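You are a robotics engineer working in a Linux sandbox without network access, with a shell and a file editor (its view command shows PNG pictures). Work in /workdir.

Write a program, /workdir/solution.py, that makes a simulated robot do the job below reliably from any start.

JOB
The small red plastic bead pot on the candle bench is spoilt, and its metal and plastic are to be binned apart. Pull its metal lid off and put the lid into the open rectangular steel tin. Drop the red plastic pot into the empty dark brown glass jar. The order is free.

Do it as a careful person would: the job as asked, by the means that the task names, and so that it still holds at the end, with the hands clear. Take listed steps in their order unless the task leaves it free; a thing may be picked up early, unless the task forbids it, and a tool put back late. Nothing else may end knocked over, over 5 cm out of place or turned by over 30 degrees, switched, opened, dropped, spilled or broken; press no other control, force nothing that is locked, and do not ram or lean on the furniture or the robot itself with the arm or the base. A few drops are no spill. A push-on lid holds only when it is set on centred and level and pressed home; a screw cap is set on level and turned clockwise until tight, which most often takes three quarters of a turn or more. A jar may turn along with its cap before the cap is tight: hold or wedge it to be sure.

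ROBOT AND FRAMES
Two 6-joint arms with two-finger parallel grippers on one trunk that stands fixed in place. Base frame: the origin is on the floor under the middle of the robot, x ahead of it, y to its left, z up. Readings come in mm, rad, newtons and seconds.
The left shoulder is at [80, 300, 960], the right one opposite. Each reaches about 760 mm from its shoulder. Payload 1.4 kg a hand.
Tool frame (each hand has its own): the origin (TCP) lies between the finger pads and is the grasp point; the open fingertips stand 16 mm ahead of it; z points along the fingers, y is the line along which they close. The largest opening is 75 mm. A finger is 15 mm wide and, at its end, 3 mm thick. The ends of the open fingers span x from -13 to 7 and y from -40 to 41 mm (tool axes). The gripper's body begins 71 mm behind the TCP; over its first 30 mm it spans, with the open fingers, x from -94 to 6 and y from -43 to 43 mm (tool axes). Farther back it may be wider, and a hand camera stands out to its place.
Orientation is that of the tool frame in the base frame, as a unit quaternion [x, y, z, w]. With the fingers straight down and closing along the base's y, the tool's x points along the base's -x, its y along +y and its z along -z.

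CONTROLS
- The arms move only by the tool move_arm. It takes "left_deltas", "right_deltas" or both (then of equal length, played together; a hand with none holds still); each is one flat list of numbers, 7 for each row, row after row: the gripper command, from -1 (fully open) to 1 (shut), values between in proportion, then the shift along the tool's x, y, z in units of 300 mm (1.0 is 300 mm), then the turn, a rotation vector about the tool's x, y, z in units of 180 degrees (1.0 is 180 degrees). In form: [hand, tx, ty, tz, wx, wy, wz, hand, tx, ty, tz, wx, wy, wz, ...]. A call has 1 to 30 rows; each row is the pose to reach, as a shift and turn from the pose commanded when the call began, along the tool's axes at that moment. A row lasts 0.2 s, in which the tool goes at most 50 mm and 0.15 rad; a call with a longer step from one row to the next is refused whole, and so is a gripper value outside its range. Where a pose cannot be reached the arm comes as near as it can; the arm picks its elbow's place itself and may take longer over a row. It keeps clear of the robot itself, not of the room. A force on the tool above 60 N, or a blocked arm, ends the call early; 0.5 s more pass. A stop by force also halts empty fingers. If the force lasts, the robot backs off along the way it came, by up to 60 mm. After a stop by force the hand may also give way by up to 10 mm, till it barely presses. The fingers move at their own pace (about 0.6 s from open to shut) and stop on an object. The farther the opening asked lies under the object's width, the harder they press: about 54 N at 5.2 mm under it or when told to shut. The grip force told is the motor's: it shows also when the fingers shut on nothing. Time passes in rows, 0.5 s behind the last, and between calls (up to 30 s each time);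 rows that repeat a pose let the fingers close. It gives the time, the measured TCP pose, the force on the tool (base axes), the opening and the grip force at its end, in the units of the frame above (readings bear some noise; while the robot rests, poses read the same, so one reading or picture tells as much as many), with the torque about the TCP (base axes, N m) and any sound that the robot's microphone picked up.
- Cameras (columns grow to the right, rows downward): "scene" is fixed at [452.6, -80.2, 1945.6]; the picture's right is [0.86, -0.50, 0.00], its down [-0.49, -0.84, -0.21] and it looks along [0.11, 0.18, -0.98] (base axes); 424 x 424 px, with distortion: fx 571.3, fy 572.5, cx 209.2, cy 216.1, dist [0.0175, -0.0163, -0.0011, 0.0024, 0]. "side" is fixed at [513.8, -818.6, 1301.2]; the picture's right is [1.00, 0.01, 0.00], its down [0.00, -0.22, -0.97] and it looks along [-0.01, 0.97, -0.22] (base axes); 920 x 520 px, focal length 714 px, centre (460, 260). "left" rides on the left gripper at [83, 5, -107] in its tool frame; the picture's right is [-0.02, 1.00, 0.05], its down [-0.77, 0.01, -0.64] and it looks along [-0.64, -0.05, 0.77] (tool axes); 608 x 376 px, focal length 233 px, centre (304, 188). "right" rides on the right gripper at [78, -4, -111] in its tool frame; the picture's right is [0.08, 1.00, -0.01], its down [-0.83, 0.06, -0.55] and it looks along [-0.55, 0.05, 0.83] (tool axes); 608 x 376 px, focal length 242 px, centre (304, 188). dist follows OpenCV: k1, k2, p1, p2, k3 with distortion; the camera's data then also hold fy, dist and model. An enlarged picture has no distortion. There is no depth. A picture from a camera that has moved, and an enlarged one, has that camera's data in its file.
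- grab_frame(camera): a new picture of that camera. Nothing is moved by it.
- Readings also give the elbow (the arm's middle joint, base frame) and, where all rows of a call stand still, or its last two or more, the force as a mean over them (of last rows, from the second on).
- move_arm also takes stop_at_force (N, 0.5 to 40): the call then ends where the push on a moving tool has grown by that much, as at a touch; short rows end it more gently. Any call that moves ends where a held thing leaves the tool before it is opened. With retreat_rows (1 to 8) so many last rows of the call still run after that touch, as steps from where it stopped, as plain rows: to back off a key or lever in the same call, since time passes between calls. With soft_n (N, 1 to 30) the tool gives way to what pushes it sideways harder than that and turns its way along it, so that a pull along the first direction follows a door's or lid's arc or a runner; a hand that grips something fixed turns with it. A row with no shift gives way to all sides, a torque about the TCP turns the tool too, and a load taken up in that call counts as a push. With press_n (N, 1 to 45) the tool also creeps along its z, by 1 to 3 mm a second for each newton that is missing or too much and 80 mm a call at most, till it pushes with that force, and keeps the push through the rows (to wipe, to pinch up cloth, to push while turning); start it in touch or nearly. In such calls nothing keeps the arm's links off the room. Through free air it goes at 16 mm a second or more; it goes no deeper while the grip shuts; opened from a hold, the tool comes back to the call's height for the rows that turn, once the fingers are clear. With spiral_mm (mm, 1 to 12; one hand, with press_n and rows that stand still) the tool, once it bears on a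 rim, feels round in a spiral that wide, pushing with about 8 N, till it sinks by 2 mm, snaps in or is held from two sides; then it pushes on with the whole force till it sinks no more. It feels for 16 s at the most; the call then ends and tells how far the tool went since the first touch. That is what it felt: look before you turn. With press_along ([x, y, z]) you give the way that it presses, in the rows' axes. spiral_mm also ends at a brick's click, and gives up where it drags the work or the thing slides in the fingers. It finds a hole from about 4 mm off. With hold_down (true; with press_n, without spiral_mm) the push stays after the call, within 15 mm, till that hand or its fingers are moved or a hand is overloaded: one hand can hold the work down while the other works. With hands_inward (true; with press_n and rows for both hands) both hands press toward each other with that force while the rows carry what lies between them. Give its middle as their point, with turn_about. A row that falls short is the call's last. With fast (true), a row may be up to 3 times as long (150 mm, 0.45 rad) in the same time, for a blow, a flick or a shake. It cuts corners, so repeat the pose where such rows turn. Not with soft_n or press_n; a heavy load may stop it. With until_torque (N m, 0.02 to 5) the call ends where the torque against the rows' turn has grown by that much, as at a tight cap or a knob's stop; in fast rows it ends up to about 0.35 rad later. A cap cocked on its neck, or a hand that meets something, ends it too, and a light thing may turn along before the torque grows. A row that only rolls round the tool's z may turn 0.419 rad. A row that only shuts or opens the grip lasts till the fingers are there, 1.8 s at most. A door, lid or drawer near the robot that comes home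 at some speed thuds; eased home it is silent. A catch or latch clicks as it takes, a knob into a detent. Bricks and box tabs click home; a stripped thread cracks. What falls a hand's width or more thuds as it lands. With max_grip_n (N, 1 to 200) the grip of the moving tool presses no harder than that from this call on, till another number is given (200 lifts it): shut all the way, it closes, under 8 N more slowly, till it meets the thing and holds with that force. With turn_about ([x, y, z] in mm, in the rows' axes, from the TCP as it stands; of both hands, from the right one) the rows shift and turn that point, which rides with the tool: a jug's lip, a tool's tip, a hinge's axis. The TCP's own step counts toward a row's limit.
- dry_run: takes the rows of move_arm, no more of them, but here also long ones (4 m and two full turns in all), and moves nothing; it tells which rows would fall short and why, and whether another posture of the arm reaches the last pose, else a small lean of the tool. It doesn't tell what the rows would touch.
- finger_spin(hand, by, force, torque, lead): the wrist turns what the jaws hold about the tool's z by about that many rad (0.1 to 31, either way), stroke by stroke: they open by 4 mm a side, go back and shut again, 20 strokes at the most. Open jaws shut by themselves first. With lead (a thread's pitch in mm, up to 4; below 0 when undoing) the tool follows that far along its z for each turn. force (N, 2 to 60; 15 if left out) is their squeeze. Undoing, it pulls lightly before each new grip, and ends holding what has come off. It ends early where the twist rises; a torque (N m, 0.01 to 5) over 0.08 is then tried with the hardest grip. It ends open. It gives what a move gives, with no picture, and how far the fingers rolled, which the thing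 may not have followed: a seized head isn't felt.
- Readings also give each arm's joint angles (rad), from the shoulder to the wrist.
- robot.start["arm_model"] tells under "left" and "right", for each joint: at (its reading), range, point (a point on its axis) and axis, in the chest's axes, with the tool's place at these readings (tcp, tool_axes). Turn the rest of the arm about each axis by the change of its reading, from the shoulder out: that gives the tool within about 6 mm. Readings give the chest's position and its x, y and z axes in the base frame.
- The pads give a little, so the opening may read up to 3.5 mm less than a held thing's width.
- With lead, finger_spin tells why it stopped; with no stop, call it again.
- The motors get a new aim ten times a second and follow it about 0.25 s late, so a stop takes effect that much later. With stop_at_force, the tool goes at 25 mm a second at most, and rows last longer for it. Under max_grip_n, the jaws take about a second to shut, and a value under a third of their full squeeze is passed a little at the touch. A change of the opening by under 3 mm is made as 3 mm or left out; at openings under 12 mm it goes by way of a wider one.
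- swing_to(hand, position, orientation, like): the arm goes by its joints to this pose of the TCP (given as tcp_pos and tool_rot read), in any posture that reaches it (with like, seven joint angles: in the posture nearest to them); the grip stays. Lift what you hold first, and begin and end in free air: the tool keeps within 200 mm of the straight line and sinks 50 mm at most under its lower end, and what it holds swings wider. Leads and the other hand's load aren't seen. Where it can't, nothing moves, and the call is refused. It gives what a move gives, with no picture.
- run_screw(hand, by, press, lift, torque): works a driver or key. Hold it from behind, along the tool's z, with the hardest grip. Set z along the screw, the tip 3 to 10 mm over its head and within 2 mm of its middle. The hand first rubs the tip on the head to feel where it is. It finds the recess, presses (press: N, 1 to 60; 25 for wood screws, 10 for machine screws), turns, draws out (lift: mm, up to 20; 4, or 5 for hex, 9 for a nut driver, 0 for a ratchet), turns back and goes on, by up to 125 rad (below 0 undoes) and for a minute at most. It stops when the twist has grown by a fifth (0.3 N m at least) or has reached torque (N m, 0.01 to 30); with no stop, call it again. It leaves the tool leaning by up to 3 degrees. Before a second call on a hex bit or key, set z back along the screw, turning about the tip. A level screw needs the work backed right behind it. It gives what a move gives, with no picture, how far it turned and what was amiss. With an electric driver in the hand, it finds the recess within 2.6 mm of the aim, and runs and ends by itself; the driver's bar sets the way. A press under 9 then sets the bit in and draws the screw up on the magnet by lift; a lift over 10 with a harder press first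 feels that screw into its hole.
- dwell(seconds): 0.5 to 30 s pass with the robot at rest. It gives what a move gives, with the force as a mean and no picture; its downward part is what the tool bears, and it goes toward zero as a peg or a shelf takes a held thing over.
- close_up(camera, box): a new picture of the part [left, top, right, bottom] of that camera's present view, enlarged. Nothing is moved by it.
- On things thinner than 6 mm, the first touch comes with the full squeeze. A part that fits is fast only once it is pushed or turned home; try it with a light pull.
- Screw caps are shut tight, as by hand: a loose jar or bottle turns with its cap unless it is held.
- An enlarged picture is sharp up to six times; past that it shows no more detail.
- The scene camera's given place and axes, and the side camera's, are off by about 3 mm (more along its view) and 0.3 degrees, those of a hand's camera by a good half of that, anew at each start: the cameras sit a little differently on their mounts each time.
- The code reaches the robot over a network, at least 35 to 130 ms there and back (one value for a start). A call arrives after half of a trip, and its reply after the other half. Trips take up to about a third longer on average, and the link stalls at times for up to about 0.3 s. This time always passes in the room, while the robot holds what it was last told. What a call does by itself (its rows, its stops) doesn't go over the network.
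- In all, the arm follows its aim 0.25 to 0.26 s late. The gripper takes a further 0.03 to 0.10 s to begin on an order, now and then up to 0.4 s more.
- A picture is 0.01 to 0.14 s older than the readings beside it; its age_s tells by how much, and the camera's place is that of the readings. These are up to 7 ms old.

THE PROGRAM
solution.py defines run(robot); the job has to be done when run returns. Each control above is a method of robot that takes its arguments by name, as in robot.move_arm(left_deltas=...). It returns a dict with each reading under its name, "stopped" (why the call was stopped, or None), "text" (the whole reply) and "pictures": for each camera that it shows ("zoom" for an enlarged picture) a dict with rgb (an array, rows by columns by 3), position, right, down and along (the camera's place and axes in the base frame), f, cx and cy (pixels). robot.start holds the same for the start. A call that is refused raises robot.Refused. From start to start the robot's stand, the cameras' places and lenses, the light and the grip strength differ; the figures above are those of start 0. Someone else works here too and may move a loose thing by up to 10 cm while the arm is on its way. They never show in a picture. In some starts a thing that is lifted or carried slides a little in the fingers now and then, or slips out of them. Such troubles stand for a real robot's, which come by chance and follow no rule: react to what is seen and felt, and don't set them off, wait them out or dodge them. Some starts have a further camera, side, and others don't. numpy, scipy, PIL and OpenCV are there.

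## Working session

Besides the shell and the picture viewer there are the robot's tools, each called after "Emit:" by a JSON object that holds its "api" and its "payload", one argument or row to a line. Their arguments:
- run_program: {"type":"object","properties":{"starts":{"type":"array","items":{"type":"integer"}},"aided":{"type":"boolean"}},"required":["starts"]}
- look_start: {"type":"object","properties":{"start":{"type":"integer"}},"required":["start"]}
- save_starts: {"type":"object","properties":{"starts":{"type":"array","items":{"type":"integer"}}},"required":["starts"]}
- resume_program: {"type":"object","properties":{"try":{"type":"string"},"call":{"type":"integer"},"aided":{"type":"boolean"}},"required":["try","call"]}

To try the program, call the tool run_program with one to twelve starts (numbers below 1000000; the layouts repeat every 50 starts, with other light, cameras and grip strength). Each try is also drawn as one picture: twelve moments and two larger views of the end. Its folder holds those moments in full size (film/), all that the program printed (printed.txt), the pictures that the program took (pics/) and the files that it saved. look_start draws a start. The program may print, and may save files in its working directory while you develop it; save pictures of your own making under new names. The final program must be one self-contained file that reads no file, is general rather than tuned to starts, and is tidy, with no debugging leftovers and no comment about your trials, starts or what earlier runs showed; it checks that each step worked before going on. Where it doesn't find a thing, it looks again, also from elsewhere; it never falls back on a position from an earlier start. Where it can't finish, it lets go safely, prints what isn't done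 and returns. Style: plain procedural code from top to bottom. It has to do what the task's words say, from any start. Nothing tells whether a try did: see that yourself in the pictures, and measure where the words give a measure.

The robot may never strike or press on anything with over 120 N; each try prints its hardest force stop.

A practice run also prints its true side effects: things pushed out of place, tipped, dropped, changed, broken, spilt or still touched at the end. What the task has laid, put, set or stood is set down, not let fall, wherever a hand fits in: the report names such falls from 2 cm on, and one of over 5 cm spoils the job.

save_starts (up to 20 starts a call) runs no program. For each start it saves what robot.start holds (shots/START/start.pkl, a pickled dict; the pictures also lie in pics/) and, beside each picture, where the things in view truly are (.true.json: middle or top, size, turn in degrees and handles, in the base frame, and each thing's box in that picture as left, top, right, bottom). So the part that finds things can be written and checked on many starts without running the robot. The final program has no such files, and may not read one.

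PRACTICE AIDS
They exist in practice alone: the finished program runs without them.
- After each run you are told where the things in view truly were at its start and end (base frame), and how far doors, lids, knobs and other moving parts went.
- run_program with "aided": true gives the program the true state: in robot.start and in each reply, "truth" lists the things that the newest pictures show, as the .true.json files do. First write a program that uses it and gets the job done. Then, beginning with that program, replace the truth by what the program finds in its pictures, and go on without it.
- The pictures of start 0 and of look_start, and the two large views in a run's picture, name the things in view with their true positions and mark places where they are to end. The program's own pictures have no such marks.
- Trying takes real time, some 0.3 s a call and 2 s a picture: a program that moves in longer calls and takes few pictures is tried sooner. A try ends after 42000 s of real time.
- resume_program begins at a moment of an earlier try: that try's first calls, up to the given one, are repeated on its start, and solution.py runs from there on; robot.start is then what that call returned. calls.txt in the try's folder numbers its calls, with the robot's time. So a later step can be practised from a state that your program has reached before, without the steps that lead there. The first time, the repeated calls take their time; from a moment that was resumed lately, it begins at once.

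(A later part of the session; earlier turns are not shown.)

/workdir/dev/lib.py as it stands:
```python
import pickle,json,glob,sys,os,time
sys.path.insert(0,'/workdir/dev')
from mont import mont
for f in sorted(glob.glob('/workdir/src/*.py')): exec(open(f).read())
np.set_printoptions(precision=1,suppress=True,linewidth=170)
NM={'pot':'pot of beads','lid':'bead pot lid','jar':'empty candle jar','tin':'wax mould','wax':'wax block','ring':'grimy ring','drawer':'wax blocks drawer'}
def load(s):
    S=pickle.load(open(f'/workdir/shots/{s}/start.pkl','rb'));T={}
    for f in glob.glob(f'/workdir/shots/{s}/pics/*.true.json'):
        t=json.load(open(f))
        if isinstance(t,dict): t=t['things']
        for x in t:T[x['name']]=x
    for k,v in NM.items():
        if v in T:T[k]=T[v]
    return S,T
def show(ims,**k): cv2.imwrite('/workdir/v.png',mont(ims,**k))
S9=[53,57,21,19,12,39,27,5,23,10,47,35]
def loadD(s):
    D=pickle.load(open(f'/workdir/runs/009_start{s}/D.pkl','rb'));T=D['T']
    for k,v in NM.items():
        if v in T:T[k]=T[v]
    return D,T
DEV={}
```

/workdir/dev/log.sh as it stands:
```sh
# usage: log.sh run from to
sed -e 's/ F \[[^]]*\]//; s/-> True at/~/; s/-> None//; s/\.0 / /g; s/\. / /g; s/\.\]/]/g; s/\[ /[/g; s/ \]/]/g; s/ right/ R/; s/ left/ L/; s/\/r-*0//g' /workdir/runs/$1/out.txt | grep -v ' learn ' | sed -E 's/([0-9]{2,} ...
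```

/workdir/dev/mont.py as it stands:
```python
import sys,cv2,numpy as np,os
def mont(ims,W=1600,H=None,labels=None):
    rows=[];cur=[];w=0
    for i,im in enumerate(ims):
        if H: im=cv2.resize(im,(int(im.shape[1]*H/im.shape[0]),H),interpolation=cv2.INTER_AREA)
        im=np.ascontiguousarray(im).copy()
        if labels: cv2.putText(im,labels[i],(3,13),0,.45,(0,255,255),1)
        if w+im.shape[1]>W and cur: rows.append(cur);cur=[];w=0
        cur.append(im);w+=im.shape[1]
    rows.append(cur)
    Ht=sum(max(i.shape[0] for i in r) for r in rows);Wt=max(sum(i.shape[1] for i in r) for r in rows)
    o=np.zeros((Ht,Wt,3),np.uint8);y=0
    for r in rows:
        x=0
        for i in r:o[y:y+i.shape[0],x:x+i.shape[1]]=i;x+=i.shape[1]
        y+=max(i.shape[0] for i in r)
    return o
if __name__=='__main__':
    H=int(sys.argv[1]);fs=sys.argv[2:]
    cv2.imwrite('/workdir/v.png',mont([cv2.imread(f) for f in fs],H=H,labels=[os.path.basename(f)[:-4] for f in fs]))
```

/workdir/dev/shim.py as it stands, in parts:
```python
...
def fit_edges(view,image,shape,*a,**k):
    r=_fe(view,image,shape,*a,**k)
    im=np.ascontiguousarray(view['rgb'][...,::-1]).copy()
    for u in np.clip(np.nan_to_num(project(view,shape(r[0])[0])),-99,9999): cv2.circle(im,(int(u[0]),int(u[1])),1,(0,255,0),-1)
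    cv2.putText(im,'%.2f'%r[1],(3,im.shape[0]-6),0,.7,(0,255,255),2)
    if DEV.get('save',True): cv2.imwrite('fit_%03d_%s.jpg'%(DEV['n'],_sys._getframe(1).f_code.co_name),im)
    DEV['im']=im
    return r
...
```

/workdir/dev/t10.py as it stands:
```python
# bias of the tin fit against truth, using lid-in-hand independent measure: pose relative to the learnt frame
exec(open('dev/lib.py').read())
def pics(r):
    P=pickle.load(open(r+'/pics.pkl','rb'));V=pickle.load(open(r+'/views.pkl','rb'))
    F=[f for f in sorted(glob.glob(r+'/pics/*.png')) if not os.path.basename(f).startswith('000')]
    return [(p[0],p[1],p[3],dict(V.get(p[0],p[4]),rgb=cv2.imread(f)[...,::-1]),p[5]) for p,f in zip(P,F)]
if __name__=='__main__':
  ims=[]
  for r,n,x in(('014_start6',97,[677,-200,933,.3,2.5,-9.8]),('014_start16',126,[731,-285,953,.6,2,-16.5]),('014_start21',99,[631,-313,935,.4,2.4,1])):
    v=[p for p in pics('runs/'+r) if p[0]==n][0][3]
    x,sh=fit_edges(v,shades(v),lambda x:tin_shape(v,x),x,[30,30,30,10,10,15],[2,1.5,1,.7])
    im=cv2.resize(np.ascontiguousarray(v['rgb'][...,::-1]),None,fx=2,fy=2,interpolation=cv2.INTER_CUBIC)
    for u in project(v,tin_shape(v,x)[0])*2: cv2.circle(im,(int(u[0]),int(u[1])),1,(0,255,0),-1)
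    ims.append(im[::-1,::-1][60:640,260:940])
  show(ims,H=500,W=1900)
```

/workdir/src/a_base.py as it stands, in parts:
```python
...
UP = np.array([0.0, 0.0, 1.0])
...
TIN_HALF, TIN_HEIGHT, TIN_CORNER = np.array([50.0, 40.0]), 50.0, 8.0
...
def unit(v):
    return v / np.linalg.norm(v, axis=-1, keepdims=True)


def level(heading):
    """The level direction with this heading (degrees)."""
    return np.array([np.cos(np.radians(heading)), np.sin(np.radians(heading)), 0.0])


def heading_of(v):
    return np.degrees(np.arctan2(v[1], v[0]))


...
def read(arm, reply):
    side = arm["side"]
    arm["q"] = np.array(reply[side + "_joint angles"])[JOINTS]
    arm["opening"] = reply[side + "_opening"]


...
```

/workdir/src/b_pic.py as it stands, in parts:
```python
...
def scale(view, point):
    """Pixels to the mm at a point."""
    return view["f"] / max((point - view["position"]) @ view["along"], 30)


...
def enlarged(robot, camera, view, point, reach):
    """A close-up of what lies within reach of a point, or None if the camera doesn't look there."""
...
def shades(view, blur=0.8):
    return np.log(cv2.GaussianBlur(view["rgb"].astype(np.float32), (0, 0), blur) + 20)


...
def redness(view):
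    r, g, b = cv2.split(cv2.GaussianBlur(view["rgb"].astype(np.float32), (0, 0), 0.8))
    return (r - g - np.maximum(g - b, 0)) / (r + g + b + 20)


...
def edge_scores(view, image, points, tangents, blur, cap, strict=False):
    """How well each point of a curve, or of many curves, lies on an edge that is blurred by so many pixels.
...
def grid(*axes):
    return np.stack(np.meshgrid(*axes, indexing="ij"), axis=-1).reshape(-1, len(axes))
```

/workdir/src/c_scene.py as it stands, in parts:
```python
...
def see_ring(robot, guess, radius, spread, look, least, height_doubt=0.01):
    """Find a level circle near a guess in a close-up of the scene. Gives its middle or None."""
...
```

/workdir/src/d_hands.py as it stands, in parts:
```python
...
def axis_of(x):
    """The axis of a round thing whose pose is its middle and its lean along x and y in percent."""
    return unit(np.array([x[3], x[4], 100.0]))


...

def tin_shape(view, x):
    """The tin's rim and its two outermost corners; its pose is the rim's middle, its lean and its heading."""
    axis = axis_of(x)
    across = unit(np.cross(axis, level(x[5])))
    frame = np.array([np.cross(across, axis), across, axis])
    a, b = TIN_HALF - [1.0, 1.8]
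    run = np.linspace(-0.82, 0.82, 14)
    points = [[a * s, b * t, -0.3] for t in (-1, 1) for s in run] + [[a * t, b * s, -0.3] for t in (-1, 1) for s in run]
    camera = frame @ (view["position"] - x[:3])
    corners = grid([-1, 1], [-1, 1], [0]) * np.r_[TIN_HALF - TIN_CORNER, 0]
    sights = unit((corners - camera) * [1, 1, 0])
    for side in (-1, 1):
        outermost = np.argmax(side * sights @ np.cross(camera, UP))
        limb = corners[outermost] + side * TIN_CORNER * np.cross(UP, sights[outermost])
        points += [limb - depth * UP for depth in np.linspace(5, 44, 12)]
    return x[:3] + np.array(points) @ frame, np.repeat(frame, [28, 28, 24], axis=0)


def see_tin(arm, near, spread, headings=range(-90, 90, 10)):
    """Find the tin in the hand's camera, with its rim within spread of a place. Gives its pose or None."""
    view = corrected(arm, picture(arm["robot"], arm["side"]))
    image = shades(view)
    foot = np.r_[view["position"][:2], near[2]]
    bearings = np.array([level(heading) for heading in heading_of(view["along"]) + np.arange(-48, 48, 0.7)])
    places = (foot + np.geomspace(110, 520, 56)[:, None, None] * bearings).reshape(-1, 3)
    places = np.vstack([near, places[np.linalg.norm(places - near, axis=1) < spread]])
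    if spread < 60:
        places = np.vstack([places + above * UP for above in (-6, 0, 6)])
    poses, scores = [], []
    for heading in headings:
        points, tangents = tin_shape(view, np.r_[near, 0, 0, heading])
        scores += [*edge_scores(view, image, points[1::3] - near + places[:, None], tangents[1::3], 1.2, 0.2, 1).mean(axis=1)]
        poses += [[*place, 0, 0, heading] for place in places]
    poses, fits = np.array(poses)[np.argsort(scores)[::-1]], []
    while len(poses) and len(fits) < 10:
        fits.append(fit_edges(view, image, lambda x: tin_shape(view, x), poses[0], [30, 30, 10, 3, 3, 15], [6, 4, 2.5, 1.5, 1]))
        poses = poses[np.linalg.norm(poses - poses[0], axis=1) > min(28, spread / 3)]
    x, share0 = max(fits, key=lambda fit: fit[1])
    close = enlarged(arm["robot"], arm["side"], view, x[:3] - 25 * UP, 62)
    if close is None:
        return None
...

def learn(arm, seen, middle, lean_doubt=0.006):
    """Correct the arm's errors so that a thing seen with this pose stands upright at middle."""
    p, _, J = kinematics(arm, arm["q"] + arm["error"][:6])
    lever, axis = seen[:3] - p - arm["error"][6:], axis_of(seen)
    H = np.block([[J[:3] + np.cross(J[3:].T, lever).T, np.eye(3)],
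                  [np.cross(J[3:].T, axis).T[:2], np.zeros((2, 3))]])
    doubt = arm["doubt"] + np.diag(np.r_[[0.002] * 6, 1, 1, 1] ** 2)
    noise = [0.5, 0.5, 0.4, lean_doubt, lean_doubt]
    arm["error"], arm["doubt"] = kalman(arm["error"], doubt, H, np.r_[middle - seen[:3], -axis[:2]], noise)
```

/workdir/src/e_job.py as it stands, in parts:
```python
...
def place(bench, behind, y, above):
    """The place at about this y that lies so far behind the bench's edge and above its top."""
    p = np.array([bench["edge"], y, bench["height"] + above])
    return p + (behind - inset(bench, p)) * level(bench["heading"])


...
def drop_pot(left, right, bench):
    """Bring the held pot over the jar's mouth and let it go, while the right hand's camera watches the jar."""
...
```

View /workdir/v.png

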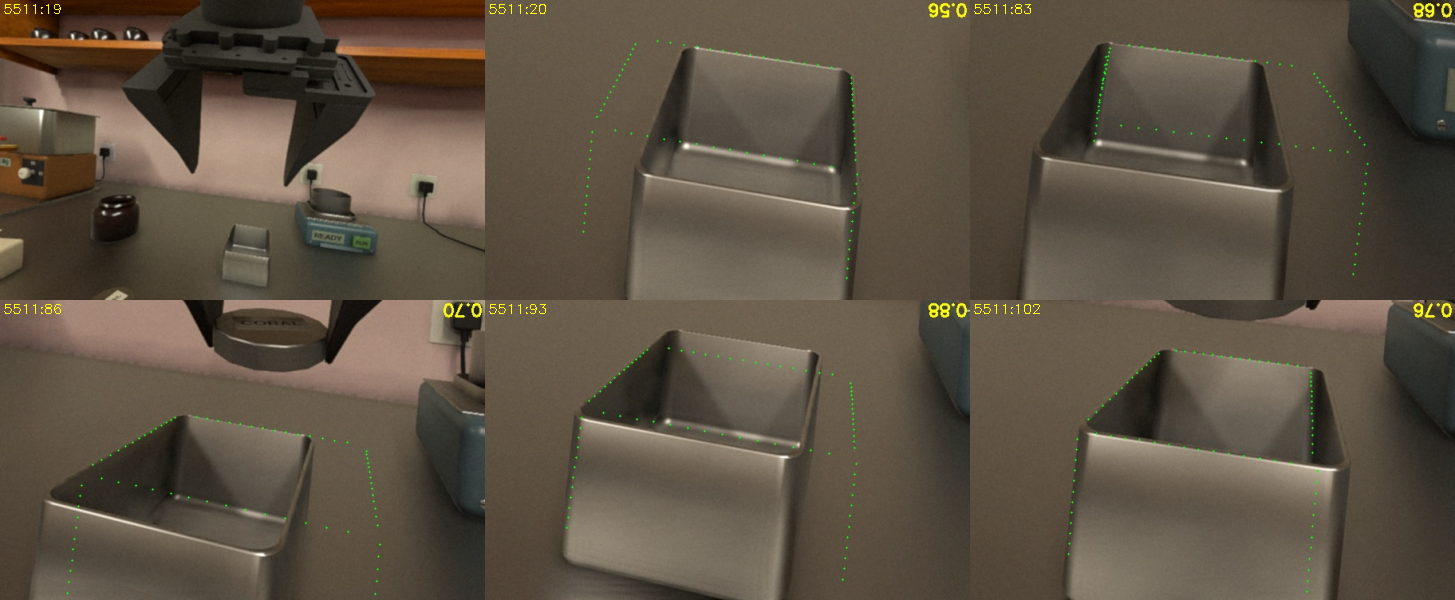

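```bash
cd /workdir && cat > dev/tinset.py <<'E'
exec(open('dev/t10.py').read().split("if __name__")[0])
import re
out=[]
for r in sorted(glob.glob('runs/0*')):
    if int(r[5:8])<13 or not os.path.exists(r+'/views.pkl'): continue
    s=int(r.split('start')[1]);S,T=load(s%50);txt=open(r+'/out.txt').read()
    m=re.search(r'find_bench.*pot \[([^\]]*)\]',txt)
    if not m: continue
    off=np.array(T['pot']['centre'])-np.array(m.group(1).split(),float)
    P={p[0]:p for p in pics(r)}
    for m in re.finditer(r'^(\d+) t\d+ see_tin right \[([^\]]*)\] (\d+)(?: \[([^\]]*)\])? ->',txt,re.M):
        n=int(m.group(1))
        if n-1 not in P or P[n][2]!='see_tin' or P[n-1][2]!='see_tin': continue
        out.append(dict(name='%s:%d'%(r[5:].replace('_start','_'),n),view=P[n-1][3],close=P[n][3],near=np.array(m.group(2).split(),float),spread=int(m.group(3)),true=np.r_[np.array(T['tin']['centre'])+25*UP-off,0,0,T['tin']['yaw']]))
pickle.dump(out,open('dev/tinset.pkl','wb'));print(len(out))
E
python dev/tinset.py
python - <<'E'
s=open('/workdir/src/d_hands.py').read()
a=s.index('def tin_shape');b=s.index('def learn')
s=s[:a]+'''def tin_shape(view, x):
    """The tin's rim and its two outermost corners; its pose is the rim's middle, its lean and its heading."""
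    axis = axis_of(x)
    across = unit(np.cross(axis, level(x[5])))
    frame = np.array([np.cross(across, axis), across, axis])
    a, b = TIN_HALF - [1.0, 1.8]
    run = np.linspace(-0.82, 0.82, 14)
    points = [[a * s, b * t, 0] for t in (-1, 1) for s in run] + [[a * t, b * s, 0] for t in (-1, 1) for s in run]
    arcs = np.array([level(quarter + step) for quarter in range(0, 360, 90) for step in (20, 45, 70)])
    points += [*(np.sign(arcs) * np.r_[TIN_HALF - TIN_CORNER, 0] + (TIN_CORNER - 1.6) * arcs)]
    camera = frame @ (view["position"] - x[:3])
    corners = grid([-1, 1], [-1, 1], [0]) * np.r_[TIN_HALF - TIN_CORNER, 0]
    sights = unit((corners - camera) * [1, 1, 0])
    for side in (-1, 1):
        outermost = np.argmax(side * sights @ np.cross(camera, UP))
        limb = corners[outermost] + side * (TIN_CORNER - 0.5) * np.cross(UP, sights[outermost])
        points += [limb - depth * UP for depth in np.linspace(5, 44, 8)]
    tangents = np.vstack([np.repeat(np.eye(3)[:2], 28, axis=0), np.cross(UP, arcs), [UP] * 16])
    return x[:3] + np.array(points) @ frame, tangents @ frame


def best_fit(view, shape, places, headings, blur, apart):
    """Of a thing's outlines at these places and headings, refine the likeliest. Gives the best pose and its score."""
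    image, sharp = shades(view), shades(view, 0.7) - shades(view, 2.5)
    middle = places.mean(axis=0)
    poses, scores = [], []
    for heading in headings:
        points, tangents = shape(view, np.r_[middle, 0, 0, heading])
        scores.append(edge_scores(view, image, points[::2] - middle + places[:, None], tangents[::2], blur, 0.2, True).mean(axis=1))
        poses.append(np.hstack([places, np.tile([0, 0, heading], (len(places), 1))]))
    poses, fits = np.vstack(poses)[np.argsort(-np.hstack(scores))], []
    while len(poses) and len(fits) < 14:
        x, _ = fit_edges(view, sharp, lambda x: shape(view, x), poses[0], [20, 20, 8, 2, 2, 10], [4, 2.5, 1.5, 1, 0.7])
        fits.append((x, np.max([edge_scores(view, sharp, shape(view, x)[0] + slack, shape(view, x)[1], 0.5, 0.1, True)
                                for slack in 0.5 * np.vstack([np.eye(3), -np.eye(3)])], axis=0).mean()))
        poses = poses[np.linalg.norm(poses - poses[0], axis=1) > apart]
    DEV['fits']=fits
    return max(fits, key=lambda fit: fit[1])


def seek(arm, shape, near, spread, headings, below, reach):
    """Find a thing in the hand's camera, with its top within spread of a place. Gives its pose and a score."""
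    view = corrected(arm, picture(arm["robot"], arm["side"]))
    foot = np.r_[view["position"][:2], near[2]]
    bearings = np.array([level(heading) for heading in heading_of(view["along"]) + np.arange(-48, 48, 0.7)])
    places = (foot + np.geomspace(110, 520, 80)[:, None, None] * bearings).reshape(-1, 3)
    places = np.vstack([near, places[np.linalg.norm(places - near, axis=1) < spread]])
    x, s0 = best_fit(view, shape, places, headings, 1.2, 20)
    close = enlarged(arm["robot"], arm["side"], view, x[:3] - below * UP, reach)
    if close is None:
        return x, 0
    close = corrected(arm, close)
    steps = np.arange(-12, 13, 2.0)
    places = x[:3] + grid(steps, steps, 2 * steps[::3]) @ np.array([view["right"], view["down"], unit(x[:3] - view["position"])])
    headings = [heading for heading in x[5] + grid([0, 90], [-6, -3, 0, 3, 6]).sum(axis=1)]
    DEV['tin0']=(x,s0)
    return best_fit(close, shape, places, headings, 0.6 * scale(close, x[:3]), 6)


def see_tin(arm, near, spread):
    x, score = seek(arm, tin_shape, near, spread, range(-90, 90, 8), 18, 62)
    DEV['tin']=(DEV['tin0'][1],score);DEV['x']=x
    return x if score > 0.6 else None


'''+s[b:]
open('/workdir/src/d_hands.py','w').write(s)
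E
cat > dev/t11.py <<'E'
exec(open('dev/lib.py').read())
from multiprocessing import Pool
cv2.setNumThreads(1)
D=[d for d in pickle.load(open('dev/tinset.pkl','rb')) if d['name']>=sys.argv[1]]
corrected=lambda a,v:v
def one(d):
    global picture,enlarged
    picture=lambda *a:d['view'];enlarged=lambda *a:d['close'];t0=time.process_time()
    see_tin(dict(robot=0,side=0),d['near'],d['spread'])
    def err(x):
        e=x-d['true'];e[5]=(e[5]+90)%180-90;return e
    x=DEV['x'];rival=max([s for y,s in DEV['fits'] if np.linalg.norm((y-x)[[0,1,2,5]])>10]+[0])
    return d['name'],d['spread'],err(x),DEV['tin'],rival,np.linalg.norm((DEV['tin0'][0]-x)[[0,1,2,5]]),time.process_time()-t0,x
if __name__=='__main__':
  with Pool(os.cpu_count()) as p: R=p.map(one,D)
  pickle.dump(R,open('dev/tinres.pkl','wb'))
  for r in R:
    if len(sys.argv)>2 or r[3][1]<.62 or abs(r[2][5])>4 or np.linalg.norm(r[2][:3])>14: print(r[0],r[1],np.round(r[2]).astype(int),'%.2f %.2f riv %.2f d%.0f'%(*r[3],r[4],r[5]))
  print(len(R),'time',np.mean([r[6] for r in R]),'scores',np.percentile([r[3][1] for r in R],[5,25,50,90])*100)
E
nproc; OMP_NUM_THREADS=1 python dev/t11.py 015 all
```

```text
95
2
015_1109:19 260 [-6 -6  4  0  0  0] 0.77 0.90 riv 0.66 d3
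015_1109:78 45 [-1 -2 -2  0  1  0] 0.83 0.95 riv 0.80 d2
015_1109:81 20 [ 0  2 -2  0  1  0] 0.93 0.93 riv 0.72 d1
015_2227:23 260 [-6 -4  3  0  0  1] 0.60 0.85 riv 0.72 d4
015_2227:83 45 [-1  3 -2  0  1  2] 0.83 0.89 riv 0.70 d3
015_2227:86 20 [-1  2 -2  0  1  2] 0.89 0.86 riv 0.67 d1
015_3316:20 260 [ 5 -4 -3  2  1  1] 0.80 0.93 riv 0.78 d7
015_3316:81 45 [ 4 -3 -4  1  1  0] 0.93 0.94 riv 0.82 d8
015_3316:84 20 [ 0 -3 -1  1  1  0] 0.85 0.91 riv 0.74 d27
015_4421:20 260 [ 0 -3 -4  2  1  2] 0.91 0.98 riv 0.76 d5
015_4421:80 45 [-1  1 -3  1  1  0] 0.91 0.95 riv 0.73 d3
015_4421:83 20 [ 1  2 -4  1  1  1] 0.85 0.89 riv 0.64 d0
015_5511:20 260 [-1 -3 -2  2  1  0] 0.89 0.93 riv 0.74 d6
015_5511:23 260 [ 1 -6  2  1  1  0] 0.69 0.86 riv 0.69 d6
015_5511:83 45 [ 2 -3 -2  1  2  1] 0.88 0.89 riv 0.72 d4
015_5511:86 20 [ 2 -5 -3  0  1  1] 0.47 0.86 riv 0.61 d17
015_5511:93 45 [-7 -3 -2  1  2 -2] 0.86 0.87 riv 0.76 d2
015_5511:96 260 [-8 -2 -1  1  1 -1] 0.85 0.93 riv 0.79 d9
015_5511:99 45 [-8 -6 -2  1  2 -2] 0.94 0.96 riv 0.75 d6
015_5511:102 20 [-8 -6 -2  1  2 -2] 0.89 0.93 riv 0.70 d2
015_6613:20 260 [-1 -2  3 -1  0 -1] 0.75 0.98 riv 0.71 d3
015_6613:23 260 [-1 -2  2 -1 -1 -1] 0.75 0.87 riv 0.68 d3
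015_6613:94 45 [ 1  0 -2  0  1  0] 0.81 0.95 riv 0.70 d11
015_6613:97 20 [ 2 -2 -2  0  1  0] 0.88 0.87 riv 0.66 d2
015_7714:20 260 [ 0 -5 -5  1  1  2] 0.91 0.97 riv 0.74 d4
015_7714:82 45 [-3 -1  0  0  1  0] 0.87 0.97 riv 0.88 d7
015_7714:85 20 [-2 -5  0  0  1  0] 0.88 0.92 riv 0.71 d1
015_8815:19 260 [ 5 -5 -7  1  1  1] 0.87 0.96 riv 0.75 d2
015_8815:76 45 [ 3  1 -1  1  1  0] 0.89 0.97 riv 0.80 d5
015_8815:79 20 [ 3  0 -3  1  1  0] 0.86 0.91 riv 0.67 d2
30 time 1.6550859285333333 scores [85.7 88.7 92.7 97.1]
```

```bash
cd /workdir && sed -i 's/r\[3\]\[1\]<.62/r[3][1]<.76/' dev/t11.py && OMP_NUM_THREADS=1 python dev/t11.py 013
```

```text
013_0:81 15 [  8  -4  -3   0   2 -38] 0.99 0.98 riv 0.96 d0
013_12:89 40 [ 0 -2 -2  0  1  0] 0.76 0.75 riv 0.66 d2
013_12:92 15 [-1 -3 -2  0  1  0] 0.77 0.73 riv 0.59 d1
013_23:23 260 [ 4  7 -6  3  1  5] 0.82 0.97 riv 0.81 d7
013_23:122 15 [  7   7 -22   0   0 -71] 0.23 0.28 riv 0.28 d24
013_5:99 260 [-5  7 -4  0  1  3] 0.61 0.70 riv 0.57 d2
014_16:139 15 [-17   6  -7   0   0 -66] 0.57 0.58 riv 0.55 d19
014_21:20 260 [ 27  -7 -18   0   0   3] 0.76 0.25 riv 0.25 d25
014_21:89 15 [ 0 -1 -3  1  1  1] 0.77 0.70 riv 0.63 d1
014_21:93 260 [ 1  1 -3  1  1  1] 0.64 0.69 riv 0.59 d2
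014_21:102 15 [ 1  0 -3  0  0  1] 0.79 0.74 riv 0.57 d1
014_9:81 260 [-1  0 -1  0  0  1] 0.61 0.53 riv 0.49 d2
014_9:87 40 [ 1 -1 -3  0  1  0] 0.84 0.74 riv 0.56 d3
014_9:90 260 [-11   4   4   0   0   7] 0.57 0.05 riv 0.05 d14
95 time 1.7570959414210536 scores [66.1 85.2 89.1 97. ]
```

```bash
cd /workdir && cat > dev/t12.py <<'E'
exec(open('dev/t10.py').read().split("if __name__")[0])
import re
for r in sorted(glob.glob('runs/01[345]*')):
    txt=open(r+'/out.txt').read();P=pics(r)
    n0=int(re.search(r'^(\d+) .*see_ring.* 32.00 20.*-> \[',txt,re.M).group(1));n1=int(re.search(r'^(\d+) .*drop_pot.*True',txt,re.M).group(1));n2=int(re.search(r'^(\d+) .*see_ring.* 21.00 18',txt,re.M).group(1))
    e=[p for p in P if p[0]==n0][0][3];f=[p for p in P if p[0]>n1 and p[1]=='scene'][1][3];t=[p for p in P if p[0]==n2][0][3]
    def lev(v,area=350):
        k=scale(v,np.array([700,0,950.]));a=np.sort(cv2.GaussianBlur(redness(v),(0,0),k).ravel());return int(100*a[-int(area*k*k)])
    print(r.split('start')[1],lev(e),lev(f),lev(t),int(100*np.median(redness(e)[:20])),end=' | ')
E
python dev/t12.py
```

```text
0 21 23 24 -5 | 12 17 27 28 -1 | 23 15 29 26 0 | 39 18 24 25 -1 | 5 14 15 15 -5 | 53 7 27 24 -2 | 16 17 27 27 -5 | 21 15 24 26 2 | 27 22 29 29 1 | 3 20 20 19 -3 | 35 6 28 24 -6 | 6 21 27 25 -1 | 7 22 27 24 0 | 9 18 26 26 -3 | 1109 21 25 27 0 | 2227 10 17 32 0 | 3316 19 22 20 -5 | 4421 21 33 27 -2 | 5511 10 26 25 -1 | 6613 19 27 26 2 | 7714 17 21 4 -1 | 8815 22 25 24 -5 | 
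```

```bash
cd /workdir && cat > dev/t12.py <<'E'
exec(open('dev/t10.py').read().split("if __name__")[0])
import re
ims=[]
for r in sorted(glob.glob('runs/01[345]*')):
    txt=open(r+'/out.txt').read();P=pics(r)
    n0=int(re.search(r'^(\d+) .*see_ring.* 32.00 20.*-> \[',txt,re.M).group(1));n1=int(re.search(r'^(\d+) .*drop_pot.*True',txt,re.M).group(1));n2=int(re.search(r'^(\d+) .*see_ring.* 21.00 18',txt,re.M).group(1))
    e=[p for p in P if p[0]==n0][0][3];f=[p for p in P if p[0]>n1 and p[1]=='scene'][1][3];t=[p for p in P if p[0]==n2][0][3]
    def lev(v,area=200):
        r,g,b=cv2.split(cv2.GaussianBlur(v['rgb'].astype(np.float32),(0,0),3))
        x=(r-g-np.maximum(g-b,0))/np.maximum(r+g+b+20,170)
        k=scale(v,np.array([700,0,950.]));a=np.sort(x.ravel());return int(100*a[-int(area*k*k)])
    s=r.split('start')[1];print(s,lev(e),lev(f),lev(t),end=' | ')
    if s in('5','2227','7714','3'): ims+=[f['rgb'][...,::-1],t['rgb'][...,::-1]]
show(ims,H=220,W=1800)
E
python dev/t12.py; grep -E "21.00|miss" runs/015_start7714/out.txt | cut -c1-150
```

```text
0 7 23 24 | 12 6 19 28 | 23 6 25 26 | 39 7 20 26 | 5 4 14 15 | 53 4 20 24 | 16 6 21 27 | 21 7 21 26 | 27 10 29 29 | 3 7 14 19 | 35 3 15 23 | 6 7 22 25 | 7 8 24 24 | 9 5 26 27 | 1109 8 20 25 | 2227 4 17 18 | 3316 6 21 21 | 4421 8 28 28 | 5511 3 19 23 | 6613 7 24 26 | 7714 5 17 3 | 8815 7 22 24 | 66 t60 see_ring . [ 718.1 34. 1039.1] 21.00 18 . 0.40 -> [ 708. 31.7 1039.1] (np.float32(0.16), (0.67))
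   miss [-11.2  -1.5   0. ] 
68 t61 see_ring . [ 729.5 34.5 1040.2] 21.00 18 . 0.40 -> None (np.float32(0.12), (0.67))
   miss [10.3  1.2  0. ] 
73 t65 see_ring . [ 718.8 33.3 1042.7] 21.00 18 . 0.40 -> None (np.float32(0.14), (0.52))
   miss [-0.3 -0.2  0. ] 
```

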